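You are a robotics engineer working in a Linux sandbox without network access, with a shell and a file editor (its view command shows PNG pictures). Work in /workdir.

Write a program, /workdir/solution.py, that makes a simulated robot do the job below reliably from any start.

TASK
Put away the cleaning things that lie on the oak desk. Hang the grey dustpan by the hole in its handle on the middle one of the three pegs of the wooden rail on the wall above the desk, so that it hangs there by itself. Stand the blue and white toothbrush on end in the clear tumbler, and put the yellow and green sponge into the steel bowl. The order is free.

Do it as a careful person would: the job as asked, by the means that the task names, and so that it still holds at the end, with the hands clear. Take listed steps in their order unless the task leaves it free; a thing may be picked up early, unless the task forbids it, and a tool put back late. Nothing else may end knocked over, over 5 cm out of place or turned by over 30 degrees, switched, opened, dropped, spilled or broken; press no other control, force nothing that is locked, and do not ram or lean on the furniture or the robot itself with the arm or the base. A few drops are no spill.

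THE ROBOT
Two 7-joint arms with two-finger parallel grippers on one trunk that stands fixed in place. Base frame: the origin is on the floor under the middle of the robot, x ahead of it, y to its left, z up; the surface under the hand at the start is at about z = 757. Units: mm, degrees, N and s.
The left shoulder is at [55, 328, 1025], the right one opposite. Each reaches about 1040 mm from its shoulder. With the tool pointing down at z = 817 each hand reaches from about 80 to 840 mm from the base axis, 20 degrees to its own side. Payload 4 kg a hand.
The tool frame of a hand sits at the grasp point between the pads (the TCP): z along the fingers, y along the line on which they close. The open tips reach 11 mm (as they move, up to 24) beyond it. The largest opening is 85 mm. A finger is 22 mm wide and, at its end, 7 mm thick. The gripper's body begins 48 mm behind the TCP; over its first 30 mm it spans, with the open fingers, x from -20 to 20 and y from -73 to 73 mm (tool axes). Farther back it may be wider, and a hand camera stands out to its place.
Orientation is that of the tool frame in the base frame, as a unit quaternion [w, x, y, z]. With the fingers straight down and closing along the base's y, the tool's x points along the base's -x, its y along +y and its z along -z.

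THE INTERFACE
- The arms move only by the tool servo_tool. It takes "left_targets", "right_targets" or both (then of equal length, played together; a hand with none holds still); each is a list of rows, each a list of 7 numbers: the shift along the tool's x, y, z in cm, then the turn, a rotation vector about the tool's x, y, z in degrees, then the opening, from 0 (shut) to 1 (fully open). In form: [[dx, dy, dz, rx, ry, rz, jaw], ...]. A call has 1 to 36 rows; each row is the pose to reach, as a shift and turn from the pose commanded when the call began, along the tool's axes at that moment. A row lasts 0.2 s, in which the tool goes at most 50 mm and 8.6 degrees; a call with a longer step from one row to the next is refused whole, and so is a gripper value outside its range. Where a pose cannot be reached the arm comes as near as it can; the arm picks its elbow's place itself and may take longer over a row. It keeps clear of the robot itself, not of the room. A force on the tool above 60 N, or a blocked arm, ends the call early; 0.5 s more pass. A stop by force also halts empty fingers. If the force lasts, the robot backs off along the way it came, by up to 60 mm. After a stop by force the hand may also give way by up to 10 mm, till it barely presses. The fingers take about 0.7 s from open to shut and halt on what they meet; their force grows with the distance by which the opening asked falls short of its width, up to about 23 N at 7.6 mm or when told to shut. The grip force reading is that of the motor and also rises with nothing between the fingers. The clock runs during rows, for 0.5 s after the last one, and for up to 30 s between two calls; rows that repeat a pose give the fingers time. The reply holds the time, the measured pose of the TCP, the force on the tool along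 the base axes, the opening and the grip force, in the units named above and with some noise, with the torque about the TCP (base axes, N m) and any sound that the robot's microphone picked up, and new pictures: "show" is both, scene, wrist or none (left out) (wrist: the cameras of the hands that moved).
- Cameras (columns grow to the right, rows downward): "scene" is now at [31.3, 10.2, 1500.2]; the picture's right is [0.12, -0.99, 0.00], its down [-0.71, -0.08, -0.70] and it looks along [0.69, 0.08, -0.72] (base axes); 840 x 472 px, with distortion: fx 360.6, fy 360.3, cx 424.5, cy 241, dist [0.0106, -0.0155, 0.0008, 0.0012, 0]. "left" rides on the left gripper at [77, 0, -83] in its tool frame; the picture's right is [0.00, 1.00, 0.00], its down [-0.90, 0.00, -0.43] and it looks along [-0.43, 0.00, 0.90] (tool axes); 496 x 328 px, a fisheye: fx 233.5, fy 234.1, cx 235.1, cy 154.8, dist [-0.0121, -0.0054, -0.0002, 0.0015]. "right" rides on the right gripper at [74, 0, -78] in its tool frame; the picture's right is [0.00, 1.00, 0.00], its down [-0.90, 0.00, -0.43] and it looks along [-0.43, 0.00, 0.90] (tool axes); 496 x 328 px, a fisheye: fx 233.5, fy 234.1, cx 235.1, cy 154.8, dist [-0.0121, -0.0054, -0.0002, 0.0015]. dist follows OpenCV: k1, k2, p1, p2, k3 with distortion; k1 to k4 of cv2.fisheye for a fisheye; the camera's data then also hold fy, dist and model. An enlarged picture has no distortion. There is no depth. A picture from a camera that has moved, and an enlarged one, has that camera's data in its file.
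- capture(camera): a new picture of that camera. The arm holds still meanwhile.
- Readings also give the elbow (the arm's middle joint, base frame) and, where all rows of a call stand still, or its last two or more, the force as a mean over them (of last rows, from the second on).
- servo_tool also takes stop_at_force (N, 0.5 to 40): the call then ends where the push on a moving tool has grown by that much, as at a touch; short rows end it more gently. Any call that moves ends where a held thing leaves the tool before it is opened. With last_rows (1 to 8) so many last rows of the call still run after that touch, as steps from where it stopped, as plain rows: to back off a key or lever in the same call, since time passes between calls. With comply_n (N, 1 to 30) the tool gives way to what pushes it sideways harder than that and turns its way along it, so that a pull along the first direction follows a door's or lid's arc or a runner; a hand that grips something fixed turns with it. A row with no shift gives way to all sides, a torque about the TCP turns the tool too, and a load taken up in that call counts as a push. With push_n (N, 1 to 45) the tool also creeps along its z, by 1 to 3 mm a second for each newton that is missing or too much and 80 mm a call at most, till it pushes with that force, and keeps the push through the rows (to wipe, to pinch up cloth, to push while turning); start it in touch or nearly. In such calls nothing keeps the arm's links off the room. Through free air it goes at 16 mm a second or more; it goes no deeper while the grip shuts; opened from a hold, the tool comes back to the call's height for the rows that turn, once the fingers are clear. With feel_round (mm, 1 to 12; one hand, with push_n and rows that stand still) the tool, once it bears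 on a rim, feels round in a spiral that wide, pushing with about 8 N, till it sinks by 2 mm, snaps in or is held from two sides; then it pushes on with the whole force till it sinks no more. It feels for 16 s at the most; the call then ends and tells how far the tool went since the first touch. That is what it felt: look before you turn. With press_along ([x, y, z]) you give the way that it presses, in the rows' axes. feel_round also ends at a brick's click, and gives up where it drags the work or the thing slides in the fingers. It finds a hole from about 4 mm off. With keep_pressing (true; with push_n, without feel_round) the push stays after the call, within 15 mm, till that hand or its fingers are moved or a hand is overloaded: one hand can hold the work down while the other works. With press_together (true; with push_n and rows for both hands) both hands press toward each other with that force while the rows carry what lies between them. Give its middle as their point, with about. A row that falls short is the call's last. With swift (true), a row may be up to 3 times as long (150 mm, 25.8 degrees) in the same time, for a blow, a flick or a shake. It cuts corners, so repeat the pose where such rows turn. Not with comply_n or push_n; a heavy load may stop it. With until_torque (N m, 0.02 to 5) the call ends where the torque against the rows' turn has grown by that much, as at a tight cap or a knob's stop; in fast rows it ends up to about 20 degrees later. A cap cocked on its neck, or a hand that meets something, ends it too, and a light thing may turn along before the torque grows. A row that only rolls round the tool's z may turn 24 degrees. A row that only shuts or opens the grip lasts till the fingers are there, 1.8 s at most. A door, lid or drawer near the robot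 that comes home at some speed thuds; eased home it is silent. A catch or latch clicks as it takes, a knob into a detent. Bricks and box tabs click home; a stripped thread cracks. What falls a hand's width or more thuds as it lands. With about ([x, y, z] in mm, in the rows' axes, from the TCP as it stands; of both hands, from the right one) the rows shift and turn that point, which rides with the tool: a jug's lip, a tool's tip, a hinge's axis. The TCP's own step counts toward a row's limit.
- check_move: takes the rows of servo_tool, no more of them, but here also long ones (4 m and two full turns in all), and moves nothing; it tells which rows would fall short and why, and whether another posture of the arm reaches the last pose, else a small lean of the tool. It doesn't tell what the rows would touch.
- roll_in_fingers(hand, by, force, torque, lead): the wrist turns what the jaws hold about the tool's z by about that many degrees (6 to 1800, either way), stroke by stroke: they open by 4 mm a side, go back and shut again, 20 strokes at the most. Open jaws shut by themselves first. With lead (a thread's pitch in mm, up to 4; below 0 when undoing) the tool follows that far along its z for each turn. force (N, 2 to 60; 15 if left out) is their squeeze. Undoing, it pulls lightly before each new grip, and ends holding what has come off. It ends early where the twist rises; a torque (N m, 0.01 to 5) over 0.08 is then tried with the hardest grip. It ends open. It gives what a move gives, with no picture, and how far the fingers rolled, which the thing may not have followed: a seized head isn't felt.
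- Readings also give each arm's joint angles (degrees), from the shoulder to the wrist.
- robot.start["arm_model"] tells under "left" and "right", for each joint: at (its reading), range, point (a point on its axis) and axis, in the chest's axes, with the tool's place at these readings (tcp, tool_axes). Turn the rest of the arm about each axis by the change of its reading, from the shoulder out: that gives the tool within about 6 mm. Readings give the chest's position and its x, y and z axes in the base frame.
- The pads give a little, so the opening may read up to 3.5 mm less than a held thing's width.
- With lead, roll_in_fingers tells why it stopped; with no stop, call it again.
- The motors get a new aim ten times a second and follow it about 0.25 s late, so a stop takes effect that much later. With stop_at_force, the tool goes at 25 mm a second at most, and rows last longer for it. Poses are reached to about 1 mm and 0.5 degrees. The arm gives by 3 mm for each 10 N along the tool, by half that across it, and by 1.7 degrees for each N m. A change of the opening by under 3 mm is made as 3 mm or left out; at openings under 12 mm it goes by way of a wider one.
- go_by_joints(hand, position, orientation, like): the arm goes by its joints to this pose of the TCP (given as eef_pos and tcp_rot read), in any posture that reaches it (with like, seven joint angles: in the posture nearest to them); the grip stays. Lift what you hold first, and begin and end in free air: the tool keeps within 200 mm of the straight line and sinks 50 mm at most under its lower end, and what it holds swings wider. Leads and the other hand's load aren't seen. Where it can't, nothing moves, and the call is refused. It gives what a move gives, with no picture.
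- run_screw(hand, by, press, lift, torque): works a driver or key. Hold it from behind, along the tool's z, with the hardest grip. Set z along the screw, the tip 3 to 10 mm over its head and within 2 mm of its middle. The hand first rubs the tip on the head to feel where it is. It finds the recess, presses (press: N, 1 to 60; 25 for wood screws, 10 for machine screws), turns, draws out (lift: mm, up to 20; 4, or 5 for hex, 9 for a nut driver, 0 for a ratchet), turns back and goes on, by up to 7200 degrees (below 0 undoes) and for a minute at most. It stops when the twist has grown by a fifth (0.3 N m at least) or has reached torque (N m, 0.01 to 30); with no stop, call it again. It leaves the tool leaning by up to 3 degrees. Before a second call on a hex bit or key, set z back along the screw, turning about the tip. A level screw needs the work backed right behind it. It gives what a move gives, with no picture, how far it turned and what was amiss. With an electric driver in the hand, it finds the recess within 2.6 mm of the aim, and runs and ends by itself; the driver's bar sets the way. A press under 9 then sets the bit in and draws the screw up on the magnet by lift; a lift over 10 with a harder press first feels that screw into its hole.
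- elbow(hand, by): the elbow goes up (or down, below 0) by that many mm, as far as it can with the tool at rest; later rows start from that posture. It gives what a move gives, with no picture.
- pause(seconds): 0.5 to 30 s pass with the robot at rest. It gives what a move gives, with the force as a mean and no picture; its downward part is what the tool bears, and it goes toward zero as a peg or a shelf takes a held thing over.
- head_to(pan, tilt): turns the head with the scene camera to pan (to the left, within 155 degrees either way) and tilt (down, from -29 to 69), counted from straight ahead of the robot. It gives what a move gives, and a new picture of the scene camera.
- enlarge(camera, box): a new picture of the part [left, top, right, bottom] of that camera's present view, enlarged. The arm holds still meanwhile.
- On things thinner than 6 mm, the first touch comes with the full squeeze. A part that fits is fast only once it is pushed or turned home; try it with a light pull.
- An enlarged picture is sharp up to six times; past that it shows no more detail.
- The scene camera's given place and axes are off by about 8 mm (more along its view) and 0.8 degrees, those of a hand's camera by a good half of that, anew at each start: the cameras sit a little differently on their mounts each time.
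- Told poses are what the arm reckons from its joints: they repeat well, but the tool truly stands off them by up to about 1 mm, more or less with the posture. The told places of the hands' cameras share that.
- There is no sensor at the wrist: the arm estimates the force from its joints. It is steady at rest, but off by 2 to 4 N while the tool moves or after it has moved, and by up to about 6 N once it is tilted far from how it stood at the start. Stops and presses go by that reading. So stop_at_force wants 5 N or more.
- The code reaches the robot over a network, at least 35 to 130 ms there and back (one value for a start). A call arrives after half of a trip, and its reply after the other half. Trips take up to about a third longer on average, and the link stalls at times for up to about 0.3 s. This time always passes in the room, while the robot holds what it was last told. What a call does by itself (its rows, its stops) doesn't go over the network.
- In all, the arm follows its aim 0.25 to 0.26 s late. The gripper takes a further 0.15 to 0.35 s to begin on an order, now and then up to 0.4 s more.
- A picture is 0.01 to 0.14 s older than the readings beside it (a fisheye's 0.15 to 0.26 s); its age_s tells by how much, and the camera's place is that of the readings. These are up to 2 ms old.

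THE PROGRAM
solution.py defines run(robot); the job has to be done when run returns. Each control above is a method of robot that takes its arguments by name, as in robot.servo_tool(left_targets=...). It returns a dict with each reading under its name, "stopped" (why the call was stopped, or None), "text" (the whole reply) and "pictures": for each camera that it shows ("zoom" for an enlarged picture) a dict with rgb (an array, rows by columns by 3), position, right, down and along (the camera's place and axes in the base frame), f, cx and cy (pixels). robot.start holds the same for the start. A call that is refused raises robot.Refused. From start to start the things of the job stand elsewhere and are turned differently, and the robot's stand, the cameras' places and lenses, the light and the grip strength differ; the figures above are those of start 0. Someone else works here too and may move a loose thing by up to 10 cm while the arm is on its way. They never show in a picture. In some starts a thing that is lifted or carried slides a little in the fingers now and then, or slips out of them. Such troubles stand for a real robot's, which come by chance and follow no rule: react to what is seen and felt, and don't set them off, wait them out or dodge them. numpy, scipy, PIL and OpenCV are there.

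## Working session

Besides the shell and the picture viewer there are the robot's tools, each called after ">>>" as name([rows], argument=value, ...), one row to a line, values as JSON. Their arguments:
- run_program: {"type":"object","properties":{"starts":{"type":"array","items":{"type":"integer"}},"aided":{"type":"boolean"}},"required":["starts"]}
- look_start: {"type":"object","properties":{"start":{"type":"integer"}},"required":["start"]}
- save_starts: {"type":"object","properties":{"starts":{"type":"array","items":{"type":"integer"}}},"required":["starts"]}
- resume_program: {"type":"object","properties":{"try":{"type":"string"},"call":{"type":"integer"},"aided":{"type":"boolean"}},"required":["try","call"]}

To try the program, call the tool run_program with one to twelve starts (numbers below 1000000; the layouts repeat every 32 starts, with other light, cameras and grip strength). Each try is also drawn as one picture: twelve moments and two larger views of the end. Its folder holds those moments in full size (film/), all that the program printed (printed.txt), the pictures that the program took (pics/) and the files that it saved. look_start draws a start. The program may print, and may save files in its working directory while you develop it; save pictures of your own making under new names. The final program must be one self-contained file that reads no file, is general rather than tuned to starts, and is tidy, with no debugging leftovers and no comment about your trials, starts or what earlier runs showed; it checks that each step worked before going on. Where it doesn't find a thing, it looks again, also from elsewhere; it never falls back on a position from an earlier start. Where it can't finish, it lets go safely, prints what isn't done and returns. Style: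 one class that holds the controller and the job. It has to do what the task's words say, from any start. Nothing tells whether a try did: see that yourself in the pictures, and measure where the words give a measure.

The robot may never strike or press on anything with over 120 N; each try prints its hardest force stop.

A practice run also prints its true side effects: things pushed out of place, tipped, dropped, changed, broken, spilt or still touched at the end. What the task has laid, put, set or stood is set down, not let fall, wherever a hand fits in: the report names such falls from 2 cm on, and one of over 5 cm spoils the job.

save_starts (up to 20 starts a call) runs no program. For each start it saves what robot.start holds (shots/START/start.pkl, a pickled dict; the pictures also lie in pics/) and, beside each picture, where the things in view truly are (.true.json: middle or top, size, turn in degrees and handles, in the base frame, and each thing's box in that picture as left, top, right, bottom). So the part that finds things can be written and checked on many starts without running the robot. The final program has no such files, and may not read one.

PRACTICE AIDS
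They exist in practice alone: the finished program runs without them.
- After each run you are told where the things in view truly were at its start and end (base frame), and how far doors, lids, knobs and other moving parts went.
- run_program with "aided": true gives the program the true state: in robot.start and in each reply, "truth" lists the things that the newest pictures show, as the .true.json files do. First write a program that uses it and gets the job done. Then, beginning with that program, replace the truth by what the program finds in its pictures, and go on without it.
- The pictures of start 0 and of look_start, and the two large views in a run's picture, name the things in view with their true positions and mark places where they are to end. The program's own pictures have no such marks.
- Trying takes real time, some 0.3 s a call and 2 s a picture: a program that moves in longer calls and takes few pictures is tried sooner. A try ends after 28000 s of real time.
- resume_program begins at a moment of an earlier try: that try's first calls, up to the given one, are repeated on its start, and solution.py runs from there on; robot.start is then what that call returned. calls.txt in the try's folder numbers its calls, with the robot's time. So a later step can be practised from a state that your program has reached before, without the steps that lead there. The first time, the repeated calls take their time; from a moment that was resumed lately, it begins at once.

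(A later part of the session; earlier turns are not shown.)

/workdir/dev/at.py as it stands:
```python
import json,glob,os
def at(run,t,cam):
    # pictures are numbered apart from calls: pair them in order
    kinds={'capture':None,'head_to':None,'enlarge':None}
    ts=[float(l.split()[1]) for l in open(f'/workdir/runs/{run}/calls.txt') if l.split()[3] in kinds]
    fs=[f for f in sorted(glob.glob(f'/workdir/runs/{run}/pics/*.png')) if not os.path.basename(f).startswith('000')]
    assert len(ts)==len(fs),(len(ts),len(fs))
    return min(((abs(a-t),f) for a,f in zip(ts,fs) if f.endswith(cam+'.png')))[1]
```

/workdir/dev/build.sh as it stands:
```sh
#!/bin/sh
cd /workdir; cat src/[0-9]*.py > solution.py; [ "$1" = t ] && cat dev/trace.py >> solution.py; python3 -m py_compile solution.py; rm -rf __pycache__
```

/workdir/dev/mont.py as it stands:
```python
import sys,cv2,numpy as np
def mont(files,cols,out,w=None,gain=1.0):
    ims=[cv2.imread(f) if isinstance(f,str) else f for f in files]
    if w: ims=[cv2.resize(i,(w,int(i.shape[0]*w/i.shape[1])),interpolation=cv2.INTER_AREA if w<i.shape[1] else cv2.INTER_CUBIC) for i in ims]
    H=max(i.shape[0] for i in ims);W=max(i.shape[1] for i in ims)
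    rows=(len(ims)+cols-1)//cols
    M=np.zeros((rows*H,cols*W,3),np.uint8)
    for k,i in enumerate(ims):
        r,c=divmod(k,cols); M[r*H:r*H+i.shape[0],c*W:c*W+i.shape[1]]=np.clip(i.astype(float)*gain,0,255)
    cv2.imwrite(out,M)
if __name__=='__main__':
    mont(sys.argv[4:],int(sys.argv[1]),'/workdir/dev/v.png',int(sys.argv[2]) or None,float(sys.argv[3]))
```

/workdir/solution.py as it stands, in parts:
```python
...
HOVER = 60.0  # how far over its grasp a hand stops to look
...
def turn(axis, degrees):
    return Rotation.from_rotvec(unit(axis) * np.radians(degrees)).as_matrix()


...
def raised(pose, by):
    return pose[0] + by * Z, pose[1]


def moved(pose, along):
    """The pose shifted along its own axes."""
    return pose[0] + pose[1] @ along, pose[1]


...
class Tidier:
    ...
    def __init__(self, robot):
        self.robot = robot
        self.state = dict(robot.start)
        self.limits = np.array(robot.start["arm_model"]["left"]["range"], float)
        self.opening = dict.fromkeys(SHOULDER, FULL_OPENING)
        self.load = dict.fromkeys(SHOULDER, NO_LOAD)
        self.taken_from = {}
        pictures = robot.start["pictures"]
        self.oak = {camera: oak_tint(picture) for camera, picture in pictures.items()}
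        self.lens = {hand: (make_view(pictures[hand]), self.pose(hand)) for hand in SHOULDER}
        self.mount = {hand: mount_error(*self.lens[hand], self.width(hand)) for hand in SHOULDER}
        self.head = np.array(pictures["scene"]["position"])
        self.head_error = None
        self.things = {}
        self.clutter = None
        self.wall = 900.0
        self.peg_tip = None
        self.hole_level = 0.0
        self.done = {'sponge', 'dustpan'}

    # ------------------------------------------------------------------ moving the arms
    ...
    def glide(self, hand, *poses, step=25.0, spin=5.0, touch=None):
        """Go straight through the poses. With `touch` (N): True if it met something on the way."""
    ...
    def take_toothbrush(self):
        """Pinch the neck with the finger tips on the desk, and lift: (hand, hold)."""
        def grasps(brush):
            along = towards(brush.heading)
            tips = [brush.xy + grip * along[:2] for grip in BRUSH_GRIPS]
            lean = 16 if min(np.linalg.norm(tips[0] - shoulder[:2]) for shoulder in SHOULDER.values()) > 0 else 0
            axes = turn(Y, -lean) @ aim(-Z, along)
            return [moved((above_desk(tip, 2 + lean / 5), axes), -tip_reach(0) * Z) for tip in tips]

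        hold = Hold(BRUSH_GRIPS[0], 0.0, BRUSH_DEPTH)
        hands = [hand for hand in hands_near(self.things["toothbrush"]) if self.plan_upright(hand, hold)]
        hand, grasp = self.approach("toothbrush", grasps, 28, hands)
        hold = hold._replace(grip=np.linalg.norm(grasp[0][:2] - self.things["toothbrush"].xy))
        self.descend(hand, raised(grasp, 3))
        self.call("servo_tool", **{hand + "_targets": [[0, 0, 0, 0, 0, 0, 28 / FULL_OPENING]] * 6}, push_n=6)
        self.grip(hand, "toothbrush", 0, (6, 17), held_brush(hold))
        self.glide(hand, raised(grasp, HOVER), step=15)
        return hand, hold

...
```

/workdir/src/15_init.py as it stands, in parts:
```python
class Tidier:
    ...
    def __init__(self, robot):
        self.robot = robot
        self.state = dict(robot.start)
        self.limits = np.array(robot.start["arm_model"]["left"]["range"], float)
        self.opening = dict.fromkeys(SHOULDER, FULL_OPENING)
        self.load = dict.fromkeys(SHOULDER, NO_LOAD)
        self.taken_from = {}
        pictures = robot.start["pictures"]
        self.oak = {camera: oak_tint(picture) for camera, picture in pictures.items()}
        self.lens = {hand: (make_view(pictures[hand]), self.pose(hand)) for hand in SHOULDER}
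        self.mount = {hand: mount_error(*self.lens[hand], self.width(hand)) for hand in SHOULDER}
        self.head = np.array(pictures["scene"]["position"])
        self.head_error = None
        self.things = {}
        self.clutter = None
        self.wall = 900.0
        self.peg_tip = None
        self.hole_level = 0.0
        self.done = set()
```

```bash
cd /workdir/runs && for r in 024_start1 024_start13 024_start5; do echo == $r; grep -v "area\|bowl H\|tumbl" $r/trace.txt; grep -E "servo . \[.* 7[78][0-9]\.|left the tool" $r/all.txt | cut -c1-125; done
```

```text
== 024_start1
 26.6 tooth h 0.84 [441.2 316.9] 57.4
 37.5 clear hands
 55.4 tooth h 0.85 [395.3 414.4] 43.0
 65.0 grip l [473.7 492.9 784.5] w10.4 f37
 80.7 held 0.91 [124.  -15.3  25.3]
 82.8 held 0.88 [124.5 -11.   19.3]
 89.4 release l [ 508.6 -104.3  885.3] w 10.4
100.8 clear hands
 33.0 servo l [497.  414.1 789.3] z[ 0.3  0.  -1. ] w28.0 g0 F[-0.1, -0.4, 1.3] q[-24  35 -15 122  33   9 -76] 
 34.8 servo l [498.7 413.4 785.5] z[ 0.3  0.  -1. ] w28.4 g0 F[-1.7, -3.5, 6.4] q[-24  36 -14 122  33   9 -76] 
 36.2 servo l [499.  413.7 783.2] z[ 0.3  0.  -1. ] w0.0 g28 F[0.0, -1.1, 1.4] q[-24  36 -14 122  33   8 -76] 
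 37.5 servo l [499.9 413.6 784.9] z[ 0.3  0.  -1. ] w24.8 g0 F[1.0, -1.9, 2.6] q[-24  36 -14 122  33   9 -76] 
 61.9 servo l [472.3 492.5 788.1] z[ 0.3  0.  -1. ] w28.4 g0 F[0.4, -0.7, 2.8] q[-30  34  -6 122 -21  10   4] 
 63.6 servo l [473.3 492.4 785.1] z[ 0.3  0.  -1. ] w28.4 g0 F[0.2, -1.2, 5.8] q[-30  35  -6 122 -21  10   4] 
 65.0 servo l [473.7 492.9 784.5] z[ 0.3 -0.  -1. ] w10.4 g37 F[0.0, -0.6, 4.5] q[-31  35  -6 121 -21  10   4] 
== 024_start13
 27.1 tooth h 0.87 [343.8 516.7] -10.6
 38.4 clear hands
 56.2 tooth h 0.86 [310.4 551.4] -7.4
 65.4 grip l [419.8 536.  783.5] w10.3 f28
 67.5 clear hands
 83.7 tooth h 0.86 [325.4 557.2] -9.2
 93.1 grip l [435.  538.4 783.7] w10.3 f28
103.7 held 0.90 [123.8 -16.   24.3]
105.2 held 0.74 [126.6 -14.9  22.3]
111.5 release l [389.6 -44.9 883.2] w 10.3
123.9 clear hands
 33.5 servo l [449.7 495.7 788.1] z[ 0.3 -0.  -1. ] w28.3 g0 F[0.6, -1.0, 1.5] q[-17  34  16 126 -65  18 102] 
 35.3 servo l [450.8 495.5 783.5] z[ 0.3 -0.  -1. ] w28.8 g1 F[-1.9, -1.9, 7.4] q[-18  34  14 125 -67  17 103] 
 36.6 servo l [451.  493.8 783. ] z[ 0.3 -0.  -1. ] w0.0 g22 F[-1.1, -4.2, 5.6] q[-18  34  14 125 -66  18 103] 
 38.4 servo l [451.1 494.7 783.6] z[ 0.3 -0.  -1. ] w24.8 g0 F[0.7, 0.2, 2.7] q[-18  34  15 125 -66  18 102] 
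 62.6 servo l [417.7 536.6 788.4] z[ 0.3  0.  -1. ] w28.1 g0 F[-0.8, 0.3, 0.4] q[-43  33  -8 126 -31  10  75] 
 64.3 servo l [419.  537.2 783.3] z[ 0.3  0.  -1. ] w28.3 g0 F[-2.3, -1.4, 6.0] q[-44  34  -8 126 -31   9  75] 
 65.4 servo l [419.8 536.  783.5] z[ 0.3  0.  -1. ] w10.3 g28 F[1.6, -2.7, 4.5] q[-43  34  -8 126 -31   9  75] 
 67.5 servo l [417.5 536.9 843.4] z[ 0.3  0.  -1. ] w0.0 g21 F[0.4, -1.1, -0.3] q[-38  25   0 123 -27  21  69] stopped in row
 90.2 servo l [432.  538.9 788.5] z[ 0.3  0.  -1. ] w28.3 g0 F[1.2, -0.4, 0.1] q[-42  34  -8 123 -25  11  70] 
 92.0 servo l [433.4 539.  783.5] z[ 0.3 -0.  -1. ] w28.8 g1 F[-2.0, -0.4, 5.1] q[-42  35  -9 123 -25  11  70] 
 93.1 servo l [435.  538.4 783.7] z[ 0.3 -0.  -1. ] w10.3 g28 F[-1.6, -1.2, 6.8] q[-42  35  -8 123 -25  11  69] 
== 024_start5
 37.2 tooth h 0.81 [333.3 501.3] -90.7
 47.3 grip r [326.9 367.2 782.3] w7.9 f32
 49.0 clear hands
 66.5 tooth h 0.81 [334.1 500. ] -90.0
 76.2 grip r [329.3 366.8 781.9] w8.5 f32
 77.3 clear hands
 97.4 tooth h 0.79 [336.8 498.9] -89.0
107.5 grip r [334.6 365.9 782. ] w8.5 f32
121.0 clear hands
136.3 tooth h 0.85 [210.4 178.7] 57.6
146.0 grip r [267.9 276.5 783.7] w10.8 f32
161.2 held 0.81 [126.1  -2.6  14.9]
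168.1 release r [385.4 -74.9 881.6] w 10.8
179.7 clear hands
 44.3 servo r [324.6 366.8 787.7] z[ 0.3 -0.  -1. ] w28.1 g0 F[-0.8, 0.9, -2.2] q[  78   76   16   21    0   79 -165] 
 46.1 servo r [325.7 366.7 784.2] z[ 0.3 -0.  -1. ] w28.1 g0 F[-0.5, -1.8, 6.3] q[  78   76   16   22   -1   78 -165] 
 47.3 servo r [326.9 367.2 782.3] z[ 0.3  0.  -1. ] w7.9 g32 F[-2.7, 0.6, 3.5] q[  78   76   16   22    0   78 -165] 
 49.0 servo r [325.9 365.6 832.5] z[ 0.3 -0.  -1. ] w0.0 g25 F[-0.8, 1.2, -1.5] q[  77   74   16   18   -1   84 -164] stopped
 72.8 servo r [327.6 365.6 787.8] z[ 0.3 -0.  -1. ] w28.4 g0 F[-0.2, 1.0, -2.1] q[  78   76   14   22    2   78 -164] 
 74.6 servo r [329.5 366.7 784.3] z[ 0.3  0.  -1. ] w28.4 g1 F[-2.6, -2.3, 6.0] q[  77   76   14   23    1   77 -164] 
 76.2 servo r [329.3 366.8 781.9] z[ 0.3  0.  -1. ] w8.5 g32 F[-2.6, 0.6, 3.7] q[  78   75   14   24    2   76 -164] 
 77.3 servo r [330.6 364.5 801.8] z[ 0.3 -0.  -1. ] w0.0 g26 F[-0.2, 1.2, -2.0] q[  77   75   14   21    1   80 -164] stopped
104.5 servo r [333.  364.3 787.7] z[ 0.3  0.  -1. ] w28.1 g0 F[0.2, 0.9, -1.3] q[  75   76    1   22   14   78 -166] 
106.3 servo r [333.8 365.1 784.2] z[ 0.3  0.  -1. ] w28.4 g1 F[-1.8, -1.9, 5.6] q[  75   76    1   22   14   78 -166] 
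107.5 servo r [334.6 365.9 782. ] z[ 0.3  0.  -1. ] w8.5 g32 F[-1.8, 0.9, 3.5] q[  75   76    1   23   14   77 -166] 
121.0 go_by r [384.6 276.3 992.3] z[-0.2  0.3 -0.9] w0.0 g23 F[-1.5, -1.0, 2.1] q[ 54  54   6  34 -26  88  -8] stopped (right
142.9 servo r [265.5 275.1 787.7] z[ 0.3 -0.  -1. ] w28.4 g0 F[-0.7, 0.0, -1.9] q[ 79  57   1  66  19  56 -32] 
144.7 servo r [265.9 276.6 784.6] z[ 0.3 -0.  -1. ] w28.4 g1 F[-2.7, -1.0, 5.6] q[ 79  57   0  65  19  56 -31] 
146.0 servo r [267.9 276.5 783.7] z[ 0.3  0.  -1. ] w10.8 g32 F[-0.6, 2.1, 2.5] q[ 79  57   1  66  19  55 -32] 
```

```bash
cd /workdir && dev/build.sh t && python3 - <<'E'
s=open('solution.py').read()
s=s.replace("        self.done = set()\n","        self.done = {'sponge', 'dustpan'}\n")
s=s.replace('''        self.glide(hand, raised(grasp, HOVER), step=15)
''','''        tip = moved(grasp, 24 * Z)[0] + 7 * Z
        def tilt(a):
            axes = grasp[1] @ turn(Y, -a)
            return tip + 11 * np.sin(np.radians(a)) * Z - 24 * axes[:, 2], axes
        self.glide(hand, tilt(0), tilt(20), tilt(40), spin=4)
        self.glide(hand, raised(tilt(40), 80), (raised(grasp, 140)))
        hold = hold._replace(swivel=65.0)
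''')
open('solution.py','w').write(s)
E
```

```text
(no output)
```

>>> run_program(starts=[1,21])

```text
start 1: the program ran to its end; ended at 81 s after 36 calls; force stops 0; side effects: none; picture: runs/025_start1/film.png
truly, at the start (base frame, mm): dustpan middle [692.0, 150.0, 789.0], turned 0.0 degrees; middle peg top [982.0, -200.0, 1226.0], turned -90.0 degrees; toothbrush middle [490.0, 394.0, 765.0], turned 56.0 degrees; tumbler middle [510.0, -97.0, 803.0], turned 10.0 degrees; sponge middle [420.0, 70.0, 773.0]; steel mixing bowl middle [400.0, -280.0, 807.0], turned -90.0 degrees; surface spray bottle trigger middle [487.0, -451.0, 982.0], turned to -0.0 degrees (shut 0.0, open 20.0); soap dispenser pump middle [349.0, -475.0, 915.0], slid to -0.0 (shut 0.0, open 13.0); surface spray bottle middle [500.0, -485.0, 892.0], turned -70.0 degrees; soap dispenser middle [340.0, -480.0, 825.0], turned -150.0 degrees; tail comb middle [345.0, 380.0, 759.0], turned -82.0 degrees; comb middle [330.0, 130.0, 759.0], turned -96.0 degrees; nail brush middle [340.0, -70.0, 774.0], turned -78.0 degrees
truly, at the end (base frame, mm): dustpan middle [692.0, 150.0, 789.0], turned 0.0 degrees; toothbrush middle [498.0, -119.0, 847.0], turned -116.0 degrees; tumbler middle [510.0, -97.0, 803.0], turned 10.0 degrees; sponge middle [420.0, 70.0, 773.0]; steel mixing bowl middle [400.0, -280.0, 807.0], turned -90.0 degrees; surface spray bottle trigger middle [487.0, -451.0, 982.0], turned to -0.0 degrees (shut 0.0, open 20.0); soap dispenser pump middle [349.0, -475.0, 915.0], slid to -0.0 (shut 0.0, open 13.0); surface spray bottle middle [500.0, -485.0, 892.0], turned -70.0 degrees; soap dispenser middle [340.0, -480.0, 825.0], turned -150.0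 degrees; tail comb middle [345.0, 380.0, 759.0], turned -82.0 degrees; nail brush middle [340.0, -70.0, 774.0], turned -78.0 degrees
truly, parts that move: surface spray bottle trigger turns from 0 (shut) to 20 (open) degrees: -0 at the start, -0 to -0 on the way, -0 at the end; soap dispenser pump slides from 0 (shut) to 13 (open) mm: -0 at the start, -0 to -0 on the way, -0 at the end; hair dryer switch slides from 0 (shut) to 20 (open) mm: -0 at the start, -0 to -0 on the way, -0 at the end
  at 77.0
All three things are put away.

start 21: the program ran to its end; ended at 82 s after 35 calls; force stops 0; side effects: none; picture: runs/025_start21/film.png
truly, at the start (base frame, mm): dustpan middle [642.0, 250.0, 789.0], turned 0.0 degrees; middle peg top [932.0, -100.0, 1226.0], turned -90.0 degrees; toothbrush middle [423.0, 535.0, 765.0], turned 18.0 degrees; tumbler middle [478.0, 36.0, 803.0], turned 178.0 degrees; sponge middle [410.0, 204.0, 773.0]; steel mixing bowl middle [350.0, -180.0, 807.0], turned -90.0 degrees; surface spray bottle trigger middle [437.0, -351.0, 982.0], turned to -0.0 degrees (shut 0.0, open 20.0); soap dispenser pump middle [299.0, -375.0, 915.0], slid to -0.0 (shut 0.0, open 13.0); surface spray bottle middle [450.0, -385.0, 892.0], turned -70.0 degrees; soap dispenser middle [290.0, -380.0, 825.0], turned -150.0 degrees; tail comb middle [295.0, 480.0, 759.0], turned -82.0 degrees; comb middle [280.0, 230.0, 759.0], turned -96.0 degrees
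truly, at the end (base frame, mm): dustpan middle [642.0, 250.0, 789.0], turned 0.0 degrees; middle peg top [932.0, -100.0, 1226.0], turned -90.0 degrees; toothbrush middle [480.0, 11.0, 848.0], turned -89.0 degrees; tumbler middle [478.0, 36.0, 803.0], turned 178.0 degrees; sponge middle [410.0, 204.0, 773.0]; steel mixing bowl middle [350.0, -180.0, 807.0], turned -90.0 degrees; surface spray bottle trigger middle [437.0, -351.0, 982.0], turned to -0.0 degrees (shut 0.0, open 20.0); soap dispenser pump middle [299.0, -375.0, 915.0], slid to -0.0 (shut 0.0, open 13.0); surface spray bottle middle [450.0, -385.0, 892.0], turned -70.0 degrees; soap dispenser middle [290.0, -380.0, 825.0], turned -150.0 degrees; tail comb middle [295.0, 480.0, 759.0], turned -82.0 degrees
truly, parts that move: surface spray bottle trigger turns from 0 (shut) to 20 (open) degrees: -0 at the start, -0 to -0 on the way, -0 at the end; soap dispenser pump slides from 0 (shut) to 13 (open) mm: -0 at the start, -0 to -0 on the way, -0 at the end; hair dryer switch slides from 0 (shut) to 20 (open) mm: -0 at the start, -0 to -0 on the way, -0 at the end
  at 77.9
All three things are put away.
```

```bash
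cd /workdir && for r in 025_start1 025_start21; do grep -E "held|grip|release" runs/$r/trace.txt; done; cd dev && python3 - <<'E'
from at import at
from mont import mont
import cv2
ims=[]
for run in ('025_start1','025_start21'):
    for l in open(f'/workdir/runs/{run}/all.txt'):
        if 'capture scene' in l:
            im=cv2.imread(at(run,float(l.split()[0]),'scene'))[100:380,280:620]
            ims.append(cv2.convertScaleAbs(im,alpha=120/im.mean()))
mont(ims,4,'/workdir/dev/v.png')
print(len(ims))
E
```

```text
 37.4 grip l [501.6 413.1 781. ] w10.4 f38
 51.9 held 0.95 [116.   17.7  15. ]
 60.6 held 0.84 [125.7  20.3  16.9]
 67.2 release l [ 501.8 -109.   893.6] w 10.4
 40.6 grip l [448.  542.6 781. ] w10.0 f24
 52.1 held 0.87 [115.  15.  25.]
 59.9 held 0.79 [128.5  22.   20. ]
 66.6 release l [478.   20.3 897.8] w 10.0
4
```

View /workdir/dev/v.png

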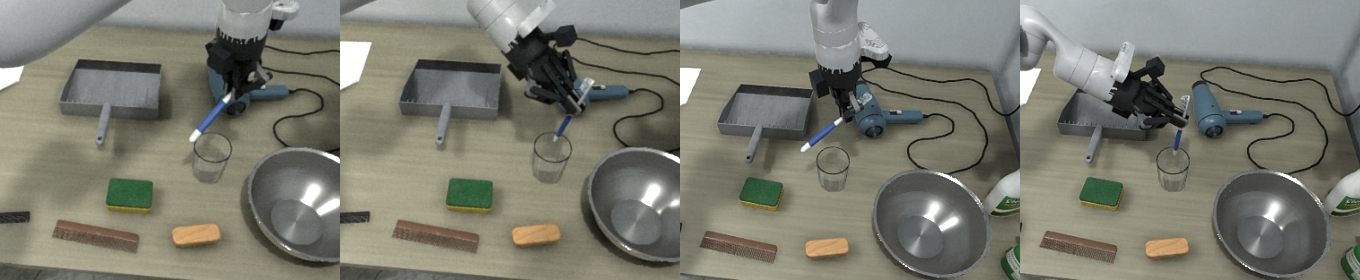

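```bash
cd /workdir && dev/build.sh t && grep -c "tilt(" solution.py; grep -n "self.done = set()" solution.py
```

```text
0
530:        self.done = set()
```

>>> run_program(starts=[103,101,99,106,109,118,119,102,108,113,124,126])

```text
start 103: the program ran to its end; ended at 196 s after 94 calls; force stops 0; side effects: none; picture: runs/026_start103/film.png
truly, at the start (base frame, mm): dustpan middle [642.0, 100.0, 789.0], turned 0.0 degrees; middle peg top [932.0, -250.0, 1226.0], turned -90.0 degrees; toothbrush middle [428.0, 340.0, 765.0], turned 59.0 degrees; tumbler middle [455.0, -151.0, 803.0], turned 171.0 degrees; sponge middle [372.0, 70.0, 773.0]; steel mixing bowl middle [350.0, -330.0, 807.0], turned -90.0 degrees; surface spray bottle trigger middle [437.0, -501.0, 982.0], turned to -0.0 degrees (shut 0.0, open 20.0); soap dispenser pump middle [299.0, -525.0, 915.0], slid to -0.0 (shut 0.0, open 13.0); surface spray bottle middle [450.0, -535.0, 892.0], turned -70.0 degrees; tail comb middle [295.0, 330.0, 759.0], turned -82.0 degrees; soap dispenser middle [290.0, -530.0, 825.0], turned -150.0 degrees; nail brush middle [290.0, -120.0, 774.0], turned -78.0 degrees
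truly, at the end (base frame, mm): dustpan middle [919.0, -250.0, 1064.0], turned -180.0 degrees; middle peg top [932.0, -250.0, 1226.0], turned -90.0 degrees; toothbrush middle [445.0, -173.0, 847.0], turned -120.0 degrees; tumbler middle [455.0, -151.0, 803.0], turned 171.0 degrees; sponge middle [349.0, -332.0, 778.0]; steel mixing bowl middle [350.0, -330.0, 807.0], turned -90.0 degrees; surface spray bottle trigger middle [437.0, -501.0, 982.0], turned to -0.0 degrees (shut 0.0, open 20.0); soap dispenser pump middle [299.0, -525.0, 915.0], slid to -0.0 (shut 0.0, open 13.0); surface spray bottle middle [450.0, -535.0, 892.0], turned -70.0 degrees; soap dispenser middle [290.0, -530.0, 825.0], turned -150.0 degrees; nail brush middle [290.0, -120.0, 774.0], turned -78.0 degrees; tail comb middle [295.0, 330.0, 759.0], turned -82.0 degrees; hair dryer switch middle [699.0, -285.0, 801.0], slid to -0.0 (shut 0.0, open 20.0)
truly, parts that move: surface spray bottle trigger turns from 0 (shut) to 20 (open) degrees: -0 at the start, -0 to -0 on the way, -0 at the end; soap dispenser pump slides from 0 (shut) to 13 (open) mm: -0 at the start, -0 to -0 on the way, -0 at the end; hair dryer switch slides from 0 (shut) to 20 (open) mm: -0 at the start, -0 to -0 on the way, -0 at the end
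  at 189.3
All three things are put away.

start 101: the program ran to its end; ended at 258 s after 122 calls; force stops 0; side effects: none; picture: runs/026_start101/film.png
truly, at the start (base frame, mm): dustpan middle [642.0, 150.0, 789.0], turned 0.0 degrees; middle peg top [932.0, -200.0, 1226.0], turned -90.0 degrees; toothbrush middle [332.0, 407.0, 765.0], turned -89.0 degrees; tumbler middle [395.0, -88.0, 803.0], turned 4.0 degrees; sponge middle [401.0, 66.0, 773.0]; steel mixing bowl middle [350.0, -280.0, 807.0], turned -90.0 degrees; surface spray bottle trigger middle [437.0, -451.0, 982.0], turned to -0.0 degrees (shut 0.0, open 20.0); soap dispenser pump middle [299.0, -475.0, 915.0], slid to -0.0 (shut 0.0, open 13.0); surface spray bottle middle [450.0, -485.0, 892.0], turned -70.0 degrees; soap dispenser middle [290.0, -480.0, 825.0], turned -150.0 degrees; tail comb middle [295.0, 380.0, 759.0], turned -82.0 degrees; comb middle [280.0, 130.0, 759.0], turned -96.0 degrees; nail brush middle [290.0, -70.0, 774.0], turned -78.0 degrees
truly, at the end (base frame, mm): dustpan middle [923.0, -200.0, 1064.0], turned 179.0 degrees; middle peg top [932.0, -200.0, 1226.0], turned -90.0 degrees; toothbrush middle [375.0, -102.0, 848.0], turned -139.0 degrees; tumbler middle [395.0, -88.0, 803.0], turned 4.0 degrees; sponge middle [349.0, -276.0, 778.0]; steel mixing bowl middle [350.0, -280.0, 807.0], turned -90.0 degrees; surface spray bottle trigger middle [437.0, -451.0, 982.0], turned to -0.0 degrees (shut 0.0, open 20.0); soap dispenser pump middle [299.0, -475.0, 915.0], slid to -0.0 (shut 0.0, open 13.0); surface spray bottle middle [450.0, -485.0, 892.0], turned -70.0 degrees; soap dispenser middle [290.0, -480.0, 825.0], turned -150.0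 degrees; tail comb middle [295.0, 380.0, 759.0], turned -82.0 degrees; nail brush middle [290.0, -70.0, 774.0], turned -78.0 degrees
truly, parts that move: surface spray bottle trigger turns from 0 (shut) to 20 (open) degrees: -0 at the start, -0 to -0 on the way, -0 at the end; soap dispenser pump slides from 0 (shut) to 13 (open) mm: -0 at the start, -0 to -0 on the way, -0 at the end; hair dryer switch slides from 0 (shut) to 20 (open) mm: -0 at the start, -0 to -0 on the way, -0 at the end
stand_toothbrush: stopped in row 5 (left hand): the held thing left the tool; the commanded pose is now the measured one
  at 194.2
  at 252.5
All three things are put away.

start 99: the program ran to its end; ended at 218 s after 101 calls; force stops 0; side effects: none; picture: runs/026_start99/film.png
truly, at the start (base frame, mm): dustpan middle [692.0, 200.0, 789.0], turned 0.0 degrees; middle peg top [982.0, -150.0, 1226.0], turned -90.0 degrees; toothbrush middle [354.0, 310.0, 765.0], turned -1.0 degrees; tumbler middle [566.0, 7.0, 803.0], turned -126.0 degrees; sponge middle [417.0, 114.0, 773.0]; steel mixing bowl middle [450.0, -220.0, 807.0], turned -91.0 degrees; surface spray bottle trigger middle [487.0, -401.0, 982.0], turned to -0.0 degrees (shut 0.0, open 20.0); soap dispenser pump middle [349.0, -425.0, 915.0], slid to -0.0 (shut 0.0, open 13.0); surface spray bottle middle [500.0, -435.0, 892.0], turned -70.0 degrees; soap dispenser middle [340.0, -430.0, 825.0], turned -150.0 degrees; tail comb middle [345.0, 430.0, 759.0], turned -82.0 degrees; comb middle [330.0, 180.0, 759.0], turned -96.0 degrees
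truly, at the end (base frame, mm): dustpan middle [969.0, -150.0, 1064.0], turned -179.0 degrees; middle peg top [982.0, -150.0, 1226.0], turned -90.0 degrees; toothbrush middle [562.0, -18.0, 847.0], turned -104.0 degrees; tumbler middle [566.0, 7.0, 803.0], turned -126.0 degrees; sponge middle [452.0, -221.0, 778.0]; steel mixing bowl middle [450.0, -220.0, 807.0], turned -91.0 degrees; surface spray bottle trigger middle [487.0, -401.0, 982.0], turned to -0.0 degrees (shut 0.0, open 20.0); soap dispenser pump middle [349.0, -425.0, 915.0], slid to -0.0 (shut 0.0, open 13.0); surface spray bottle middle [500.0, -435.0, 892.0], turned -70.0 degrees; soap dispenser middle [340.0, -430.0, 825.0], turned -150.0 degrees; tail comb middle [345.0, 430.0, 759.0], turned -82.0 degrees
truly, parts that move: surface spray bottle trigger turns from 0 (shut) to 20 (open) degrees: -0 at the start, -0 to -0 on the way, -0 at the end; soap dispenser pump slides from 0 (shut) to 13 (open) mm: -0 at the start, -0 to -0 on the way, -0 at the end; hair dryer switch slides from 0 (shut) to 20 (open) mm: -0 at the start, -0 to -0 on the way, -0 at the end
  at 212.9
All three things are put away.

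start 106: the program ran to its end; ended at 219 s after 103 calls; force stops 0; side effects: none; picture: runs/026_start106/film.png
truly, at the start (base frame, mm): dustpan middle [692.0, 150.0, 789.0], turned 0.0 degrees; middle peg top [982.0, -200.0, 1226.0], turned -90.0 degrees; toothbrush middle [501.0, 403.0, 765.0], turned 161.0 degrees; tumbler middle [546.0, -28.0, 803.0], turned 88.0 degrees; sponge middle [415.0, 55.0, 773.0]; steel mixing bowl middle [390.0, -284.0, 807.0], turned 2.0 degrees; surface spray bottle trigger middle [487.0, -451.0, 982.0], turned to -0.0 degrees (shut 0.0, open 20.0); soap dispenser pump middle [349.0, -475.0, 915.0], slid to -0.0 (shut 0.0, open 13.0); surface spray bottle middle [500.0, -485.0, 892.0], turned -70.0 degrees; soap dispenser middle [340.0, -480.0, 825.0], turned -150.0 degrees; tail comb middle [345.0, 380.0, 759.0], turned -82.0 degrees; comb middle [330.0, 130.0, 759.0], turned -96.0 degrees; nail brush middle [340.0, -70.0, 774.0], turned -78.0 degrees
truly, at the end (base frame, mm): dustpan middle [974.0, -200.0, 1064.0], turned -179.0 degrees; middle peg top [982.0, -200.0, 1226.0], turned -90.0 degrees; toothbrush middle [542.0, -52.0, 848.0], turned -105.0 degrees; tumbler middle [546.0, -28.0, 803.0], turned 88.0 degrees; sponge middle [391.0, -283.0, 777.0]; steel mixing bowl middle [390.0, -284.0, 807.0], turned 2.0 degrees; surface spray bottle trigger middle [487.0, -451.0, 982.0], turned to -0.0 degrees (shut 0.0, open 20.0); soap dispenser pump middle [349.0, -475.0, 915.0], slid to -0.0 (shut 0.0, open 13.0); surface spray bottle middle [500.0, -485.0, 892.0], turned -70.0 degrees; soap dispenser middle [340.0, -480.0, 825.0], turned -150.0 degrees; tail comb middle [345.0, 380.0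, 759.0], turned -82.0 degrees; nail brush middle [340.0, -70.0, 774.0], turned -78.0 degrees
truly, parts that move: surface spray bottle trigger turns from 0 (shut) to 20 (open) degrees: -0 at the start, -0 to -0 on the way, -0 at the end; soap dispenser pump slides from 0 (shut) to 13 (open) mm: -0 at the start, -0 to -0 on the way, -0 at the end; hair dryer switch slides from 0 (shut) to 20 (open) mm: -0 at the start, -0 to -0 on the way, -0 at the end
  at 213.6
All three things are put away.

start 109: the program ran to its end; ended at 235 s after 105 calls; force stops 0; side effects: none; picture: runs/026_start109/film.png
truly, at the start (base frame, mm): dustpan middle [642.0, 200.0, 789.0], turned 0.0 degrees; middle peg top [932.0, -150.0, 1226.0], turned -90.0 degrees; toothbrush middle [434.0, 498.0, 765.0], turned -10.0 degrees; tumbler middle [393.0, -36.0, 803.0], turned 164.0 degrees; sponge middle [394.0, 124.0, 773.0]; steel mixing bowl middle [313.0, -223.0, 807.0], turned -179.0 degrees; surface spray bottle trigger middle [437.0, -401.0, 982.0], turned to -0.0 degrees (shut 0.0, open 20.0); soap dispenser pump middle [299.0, -425.0, 915.0], slid to -0.0 (shut 0.0, open 13.0); surface spray bottle middle [450.0, -435.0, 892.0], turned -70.0 degrees; soap dispenser middle [290.0, -430.0, 825.0], turned -150.0 degrees; tail comb middle [295.0, 430.0, 759.0], turned -82.0 degrees; comb middle [280.0, 180.0, 759.0], turned -96.0 degrees
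truly, at the end (base frame, mm): dustpan middle [923.0, -150.0, 1064.0], turned -179.0 degrees; middle peg top [932.0, -150.0, 1226.0], turned -90.0 degrees; toothbrush middle [379.0, -57.0, 847.0], turned -117.0 degrees; tumbler middle [393.0, -36.0, 803.0], turned 164.0 degrees; sponge middle [312.0, -224.0, 778.0]; steel mixing bowl middle [313.0, -223.0, 807.0], turned -179.0 degrees; surface spray bottle trigger middle [437.0, -401.0, 982.0], turned to -0.0 degrees (shut 0.0, open 20.0); soap dispenser pump middle [299.0, -425.0, 915.0], slid to -0.0 (shut 0.0, open 13.0); surface spray bottle middle [450.0, -435.0, 892.0], turned -70.0 degrees; soap dispenser middle [290.0, -430.0, 825.0], turned -150.0 degrees; tail comb middle [295.0, 430.0, 759.0], turned -82.0 degrees
truly, parts that move: surface spray bottle trigger turns from 0 (shut) to 20 (open) degrees: -0 at the start, -0 to -0 on the way, -0 at the end; soap dispenser pump slides from 0 (shut) to 13 (open) mm: -0 at the start, -0 to -0 on the way, -0 at the end; hair dryer switch slides from 0 (shut) to 20 (open) mm: -0 at the start, -0 to -0 on the way, -0 at the end
  at 227.7
All three things are put away.

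start 118: the program ran to its end; ended at 223 s after 101 calls; force stops 0; side effects: none; picture: runs/026_start118/film.png
truly, at the start (base frame, mm): dustpan middle [692.0, 150.0, 789.0], turned 0.0 degrees; middle peg top [982.0, -200.0, 1226.0], turned -90.0 degrees; toothbrush middle [398.0, 306.0, 765.0], turned 86.0 degrees; tumbler middle [568.0, -68.0, 803.0], turned -163.0 degrees; sponge middle [444.0, -61.0, 773.0]; steel mixing bowl middle [400.0, -280.0, 807.0], turned -90.0 degrees; surface spray bottle trigger middle [487.0, -451.0, 982.0], turned to -0.0 degrees (shut 0.0, open 20.0); soap dispenser pump middle [349.0, -475.0, 915.0], slid to -0.0 (shut 0.0, open 13.0); surface spray bottle middle [500.0, -485.0, 892.0], turned -70.0 degrees; soap dispenser middle [340.0, -480.0, 825.0], turned -150.0 degrees; tail comb middle [345.0, 380.0, 759.0], turned -82.0 degrees; comb middle [330.0, 130.0, 759.0], turned -96.0 degrees; nail brush middle [340.0, -70.0, 774.0], turned -78.0 degrees
truly, at the end (base frame, mm): dustpan middle [970.0, -200.0, 1064.0], turned -180.0 degrees; middle peg top [982.0, -200.0, 1226.0], turned -90.0 degrees; toothbrush middle [558.0, -91.0, 848.0], turned -103.0 degrees; tumbler middle [568.0, -68.0, 803.0], turned -163.0 degrees; sponge middle [407.0, -278.0, 780.0]; steel mixing bowl middle [400.0, -280.0, 807.0], turned -90.0 degrees; surface spray bottle trigger middle [487.0, -451.0, 982.0], turned to -0.0 degrees (shut 0.0, open 20.0); soap dispenser pump middle [349.0, -475.0, 915.0], slid to -0.0 (shut 0.0, open 13.0); surface spray bottle middle [500.0, -485.0, 892.0], turned -70.0 degrees; soap dispenser middle [340.0, -480.0, 825.0], turned -150.0 degrees; tail comb middle [345.0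, 380.0, 759.0], turned -82.0 degrees; nail brush middle [340.0, -70.0, 774.0], turned -78.0 degrees
truly, parts that move: surface spray bottle trigger turns from 0 (shut) to 20 (open) degrees: -0 at the start, -0 to -0 on the way, -0 at the end; soap dispenser pump slides from 0 (shut) to 13 (open) mm: -0 at the start, -0 to -0 on the way, -0 at the end; hair dryer switch slides from 0 (shut) to 20 (open) mm: -0 at the start, -0 to -0 on the way, -0 at the end
  at 216.9
All three things are put away.

start 119: the program ran to its end; ended at 236 s after 101 calls; force stops 0; side effects: none; picture: runs/026_start119/film.png
truly, at the start (base frame, mm): dustpan middle [642.0, 200.0, 789.0], turned 0.0 degrees; middle peg top [932.0, -150.0, 1226.0], turned -90.0 degrees; toothbrush middle [496.0, 399.0, 765.0], turned -13.0 degrees; tumbler middle [501.0, -3.0, 803.0], turned 36.0 degrees; sponge middle [418.0, 146.0, 773.0]; steel mixing bowl middle [350.0, -230.0, 807.0], turned -90.0 degrees; surface spray bottle trigger middle [437.0, -401.0, 982.0], turned to -0.0 degrees (shut 0.0, open 20.0); soap dispenser pump middle [299.0, -425.0, 915.0], slid to -0.0 (shut 0.0, open 13.0); surface spray bottle middle [450.0, -435.0, 892.0], turned -70.0 degrees; soap dispenser middle [290.0, -430.0, 825.0], turned -150.0 degrees; tail comb middle [295.0, 430.0, 759.0], turned -82.0 degrees; comb middle [280.0, 180.0, 759.0], turned -96.0 degrees
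truly, at the end (base frame, mm): dustpan middle [923.0, -150.0, 1064.0], turned 180.0 degrees; middle peg top [932.0, -150.0, 1226.0], turned -90.0 degrees; toothbrush middle [488.0, -24.0, 847.0], turned -113.0 degrees; tumbler middle [501.0, -3.0, 803.0], turned 36.0 degrees; sponge middle [349.0, -233.0, 778.0]; steel mixing bowl middle [350.0, -230.0, 807.0], turned -90.0 degrees; surface spray bottle trigger middle [437.0, -401.0, 982.0], turned to -0.0 degrees (shut 0.0, open 20.0); soap dispenser pump middle [299.0, -425.0, 915.0], slid to -0.0 (shut 0.0, open 13.0); surface spray bottle middle [450.0, -435.0, 892.0], turned -70.0 degrees; soap dispenser middle [290.0, -430.0, 825.0], turned -150.0 degrees; tail comb middle [295.0, 430.0, 759.0], turned -82.0 degrees
truly, parts that move: surface spray bottle trigger turns from 0 (shut) to 20 (open) degrees: -0 at the start, -0 to -0 on the way, -0 at the end; soap dispenser pump slides from 0 (shut) to 13 (open) mm: -0 at the start, -0 to -0 on the way, -0 at the end; hair dryer switch slides from 0 (shut) to 20 (open) mm: -0 at the start, -0 to -0 on the way, -0 at the end
  at 230.9
All three things are put away.

start 102: the program ran to its end; ended at 268 s after 118 calls; force stops 0; side effects: none; picture: runs/026_start102/film.png
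truly, at the start (base frame, mm): dustpan middle [692.0, 200.0, 789.0], turned 0.0 degrees; middle peg top [982.0, -150.0, 1226.0], turned -90.0 degrees; toothbrush middle [450.0, 450.0, 765.0], turned -49.0 degrees; tumbler middle [501.0, -46.0, 803.0], turned 94.0 degrees; sponge middle [452.0, 152.0, 773.0]; steel mixing bowl middle [400.0, -230.0, 807.0], turned -90.0 degrees; surface spray bottle trigger middle [487.0, -401.0, 982.0], turned to -0.0 degrees (shut 0.0, open 20.0); soap dispenser pump middle [349.0, -425.0, 915.0], slid to -0.0 (shut 0.0, open 13.0); surface spray bottle middle [500.0, -435.0, 892.0], turned -70.0 degrees; soap dispenser middle [340.0, -430.0, 825.0], turned -150.0 degrees; tail comb middle [345.0, 430.0, 759.0], turned -82.0 degrees; comb middle [330.0, 180.0, 759.0], turned -96.0 degrees
truly, at the end (base frame, mm): dustpan middle [971.0, -150.0, 1064.0], turned 180.0 degrees; middle peg top [982.0, -150.0, 1226.0], turned -90.0 degrees; toothbrush middle [489.0, -68.0, 848.0], turned -120.0 degrees; tumbler middle [501.0, -46.0, 803.0], turned 94.0 degrees; sponge middle [398.0, -232.0, 778.0]; steel mixing bowl middle [400.0, -230.0, 807.0], turned -90.0 degrees; surface spray bottle trigger middle [487.0, -401.0, 982.0], turned to -0.0 degrees (shut 0.0, open 20.0); soap dispenser pump middle [349.0, -425.0, 915.0], slid to -0.0 (shut 0.0, open 13.0); surface spray bottle middle [500.0, -435.0, 892.0], turned -70.0 degrees; soap dispenser middle [340.0, -430.0, 825.0], turned -150.0 degrees; tail comb middle [345.0, 430.0, 759.0], turned -82.0 degrees
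truly, parts that move: surface spray bottle trigger turns from 0 (shut) to 20 (open) degrees: -0 at the start, -0 to -0 on the way, -0 at the end; soap dispenser pump slides from 0 (shut) to 13 (open) mm: -0 at the start, -0 to -0 on the way, -0 at the end; hair dryer switch slides from 0 (shut) to 20 (open) mm: -0 at the start, -0 to -0 on the way, -0 at the end
stand_toothbrush: stopped (left hand): the held thing left the tool; the commanded pose is now the measured one
  at 207.7
  at 263.3
All three things are put away.

start 108: the program ran to its end; ended at 235 s after 101 calls; force stops 0; side effects: none; picture: runs/026_start108/film.png
truly, at the start (base frame, mm): dustpan middle [692.0, 250.0, 789.0], turned 0.0 degrees; middle peg top [982.0, -100.0, 1226.0], turned -90.0 degrees; toothbrush middle [435.0, 521.0, 765.0], turned 123.0 degrees; tumbler middle [546.0, 47.0, 803.0], turned 32.0 degrees; sponge middle [439.0, 172.0, 773.0]; steel mixing bowl middle [400.0, -180.0, 807.0], turned -90.0 degrees; surface spray bottle trigger middle [487.0, -351.0, 982.0], turned to -0.0 degrees (shut 0.0, open 20.0); soap dispenser pump middle [349.0, -375.0, 915.0], slid to -0.0 (shut 0.0, open 13.0); surface spray bottle middle [500.0, -385.0, 892.0], turned -70.0 degrees; soap dispenser middle [340.0, -380.0, 825.0], turned -150.0 degrees; tail comb middle [345.0, 480.0, 759.0], turned -82.0 degrees; comb middle [330.0, 230.0, 759.0], turned -96.0 degrees; hair dryer plug middle [800.0, -488.0, 897.0], turned -180.0 degrees
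truly, at the end (base frame, mm): dustpan middle [970.0, -100.0, 1064.0], turned -178.0 degrees; middle peg top [982.0, -100.0, 1226.0], turned -90.0 degrees; toothbrush middle [543.0, 22.0, 847.0], turned -102.0 degrees; tumbler middle [546.0, 47.0, 803.0], turned 32.0 degrees; sponge middle [398.0, -180.0, 778.0]; steel mixing bowl middle [400.0, -180.0, 807.0], turned -90.0 degrees; surface spray bottle trigger middle [487.0, -351.0, 982.0], turned to -0.0 degrees (shut 0.0, open 20.0); soap dispenser pump middle [349.0, -375.0, 915.0], slid to -0.0 (shut 0.0, open 13.0); surface spray bottle middle [500.0, -385.0, 892.0], turned -70.0 degrees; soap dispenser middle [340.0, -380.0, 825.0], turned -150.0 degrees; tail comb middle [345.0, 480.0, 759.0], turned -82.0 degrees; comb middle [330.0, 230.0, 759.0], turned -96.0 degrees
truly, parts that move: surface spray bottle trigger turns from 0 (shut) to 20 (open) degrees: -0 at the start, -0 to -0 on the way, -0 at the end; soap dispenser pump slides from 0 (shut) to 13 (open) mm: -0 at the start, -0 to -0 on the way, -0 at the end; hair dryer switch slides from 0 (shut) to 20 (open) mm: -0 at the start, -0 to -0 on the way, -0 at the end
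  at 228.9
All three things are put away.

start 113: the program ran to its end; ended at 266 s after 116 calls; force stops 0; side effects: none; picture: runs/026_start113/film.png
truly, at the start (base frame, mm): dustpan middle [692.0, 200.0, 789.0], turned 0.0 degrees; middle peg top [982.0, -150.0, 1226.0], turned -90.0 degrees; toothbrush middle [555.0, 471.0, 765.0], turned 64.0 degrees; tumbler middle [573.0, -8.0, 803.0], turned -153.0 degrees; sponge middle [443.0, 59.0, 773.0]; steel mixing bowl middle [420.0, -232.0, 807.0], turned 177.0 degrees; surface spray bottle trigger middle [487.0, -401.0, 982.0], turned to -0.0 degrees (shut 0.0, open 20.0); soap dispenser pump middle [349.0, -425.0, 915.0], slid to -0.0 (shut 0.0, open 13.0); surface spray bottle middle [500.0, -435.0, 892.0], turned -70.0 degrees; soap dispenser middle [340.0, -430.0, 825.0], turned -150.0 degrees; tail comb middle [345.0, 430.0, 759.0], turned -82.0 degrees; comb middle [330.0, 180.0, 759.0], turned -96.0 degrees
truly, at the end (base frame, mm): dustpan middle [971.0, -150.0, 1064.0], turned 178.0 degrees; middle peg top [982.0, -150.0, 1226.0], turned -90.0 degrees; toothbrush middle [568.0, -32.0, 847.0], turned -102.0 degrees; tumbler middle [573.0, -8.0, 803.0], turned -153.0 degrees; sponge middle [415.0, -233.0, 779.0]; steel mixing bowl middle [420.0, -232.0, 807.0], turned 177.0 degrees; surface spray bottle trigger middle [487.0, -401.0, 982.0], turned to -0.0 degrees (shut 0.0, open 20.0); soap dispenser pump middle [349.0, -425.0, 915.0], slid to -0.0 (shut 0.0, open 13.0); surface spray bottle middle [500.0, -435.0, 892.0], turned -70.0 degrees; soap dispenser middle [340.0, -430.0, 825.0], turned -150.0 degrees; tail comb middle [345.0, 430.0, 759.0], turned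 -82.0 degrees
truly, parts that move: surface spray bottle trigger turns from 0 (shut) to 20 (open) degrees: -0 at the start, -0 to -0 on the way, -0 at the end; soap dispenser pump slides from 0 (shut) to 13 (open) mm: -0 at the start, -0 to -0 on the way, -0 at the end; hair dryer switch slides from 0 (shut) to 20 (open) mm: -0 at the start, -0 to -0 on the way, -0 at the end
hang_dustpan: no hand can get at the dustpan
  at 117.0
  at 260.2
All three things are put away.

start 124: the program ran to its end; ended at 242 s after 105 calls; force stops 0; side effects: none; picture: runs/026_start124/film.png
truly, at the start (base frame, mm): dustpan middle [642.0, 200.0, 789.0], turned 0.0 degrees; middle peg top [932.0, -150.0, 1226.0], turned -90.0 degrees; toothbrush middle [429.0, 462.0, 765.0], turned 49.0 degrees; tumbler middle [491.0, -12.0, 803.0], turned 170.0 degrees; sponge middle [400.0, 197.0, 773.0]; steel mixing bowl middle [381.0, -225.0, 807.0], turned -3.0 degrees; surface spray bottle trigger middle [437.0, -401.0, 982.0], turned to -0.0 degrees (shut 0.0, open 20.0); soap dispenser pump middle [299.0, -425.0, 915.0], slid to -0.0 (shut 0.0, open 13.0); surface spray bottle middle [450.0, -435.0, 892.0], turned -70.0 degrees; soap dispenser middle [290.0, -430.0, 825.0], turned -150.0 degrees; tail comb middle [295.0, 430.0, 759.0], turned -82.0 degrees; comb middle [280.0, 180.0, 759.0], turned -96.0 degrees
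truly, at the end (base frame, mm): dustpan middle [920.0, -150.0, 1064.0], turned -180.0 degrees; middle peg top [932.0, -150.0, 1226.0], turned -90.0 degrees; toothbrush middle [481.0, -35.0, 847.0], turned -120.0 degrees; tumbler middle [491.0, -12.0, 803.0], turned 171.0 degrees; sponge middle [378.0, -222.0, 778.0]; steel mixing bowl middle [381.0, -225.0, 807.0], turned -3.0 degrees; surface spray bottle trigger middle [437.0, -401.0, 982.0], turned to -0.0 degrees (shut 0.0, open 20.0); soap dispenser pump middle [299.0, -425.0, 915.0], slid to -0.0 (shut 0.0, open 13.0); surface spray bottle middle [450.0, -435.0, 892.0], turned -70.0 degrees; soap dispenser middle [290.0, -430.0, 825.0], turned -150.0 degrees; tail comb middle [295.0, 430.0, 759.0], turned -82.0 degrees
truly, parts that move: surface spray bottle trigger turns from 0 (shut) to 20 (open) degrees: -0 at the start, -0 to -0 on the way, -0 at the end; soap dispenser pump slides from 0 (shut) to 13 (open) mm: -0 at the start, -0 to -0 on the way, -0 at the end; hair dryer switch slides from 0 (shut) to 20 (open) mm: -0 at the start, -0 to -0 on the way, -0 at the end
  at 236.8
All three things are put away.

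start 126: the program ran to its end; ended at 229 s after 100 calls; force stops 0; side effects: none; picture: runs/026_start126/film.png
truly, at the start (base frame, mm): dustpan middle [642.0, 150.0, 789.0], turned 0.0 degrees; middle peg top [932.0, -200.0, 1226.0], turned -90.0 degrees; toothbrush middle [379.0, 319.0, 765.0], turned 75.0 degrees; tumbler middle [534.0, -28.0, 803.0], turned -179.0 degrees; sponge middle [376.0, 83.0, 773.0]; steel mixing bowl middle [372.0, -275.0, 807.0], turned 92.0 degrees; surface spray bottle trigger middle [437.0, -451.0, 982.0], turned to -0.0 degrees (shut 0.0, open 20.0); soap dispenser pump middle [299.0, -475.0, 915.0], slid to -0.0 (shut 0.0, open 13.0); surface spray bottle middle [450.0, -485.0, 892.0], turned -70.0 degrees; soap dispenser middle [290.0, -480.0, 825.0], turned -150.0 degrees; tail comb middle [295.0, 380.0, 759.0], turned -82.0 degrees; comb middle [280.0, 130.0, 759.0], turned -96.0 degrees; nail brush middle [290.0, -70.0, 774.0], turned -78.0 degrees
truly, at the end (base frame, mm): dustpan middle [920.0, -200.0, 1064.0], turned 180.0 degrees; middle peg top [932.0, -200.0, 1226.0], turned -90.0 degrees; toothbrush middle [528.0, -52.0, 847.0], turned -96.0 degrees; tumbler middle [534.0, -28.0, 803.0], turned -179.0 degrees; sponge middle [372.0, -278.0, 778.0]; steel mixing bowl middle [372.0, -275.0, 807.0], turned 92.0 degrees; surface spray bottle trigger middle [437.0, -451.0, 982.0], turned to -0.0 degrees (shut 0.0, open 20.0); soap dispenser pump middle [299.0, -475.0, 915.0], slid to -0.0 (shut 0.0, open 13.0); surface spray bottle middle [450.0, -485.0, 892.0], turned -70.0 degrees; soap dispenser middle [290.0, -480.0, 825.0], turned -150.0 degrees; tail comb middle [295.0, 380.0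, 759.0], turned -82.0 degrees; nail brush middle [290.0, -70.0, 774.0], turned -78.0 degrees; hair dryer switch middle [699.0, -235.0, 801.0], slid to -0.0 (shut 0.0, open 20.0)
truly, parts that move: surface spray bottle trigger turns from 0 (shut) to 20 (open) degrees: -0 at the start, -0 to -0 on the way, -0 at the end; soap dispenser pump slides from 0 (shut) to 13 (open) mm: -0 at the start, -0 to -0 on the way, -0 at the end; hair dryer switch slides from 0 (shut) to 20 (open) mm: -0 at the start, -0 to -0 on the way, -0 at the end
  at 222.8
All three things are put away.
```

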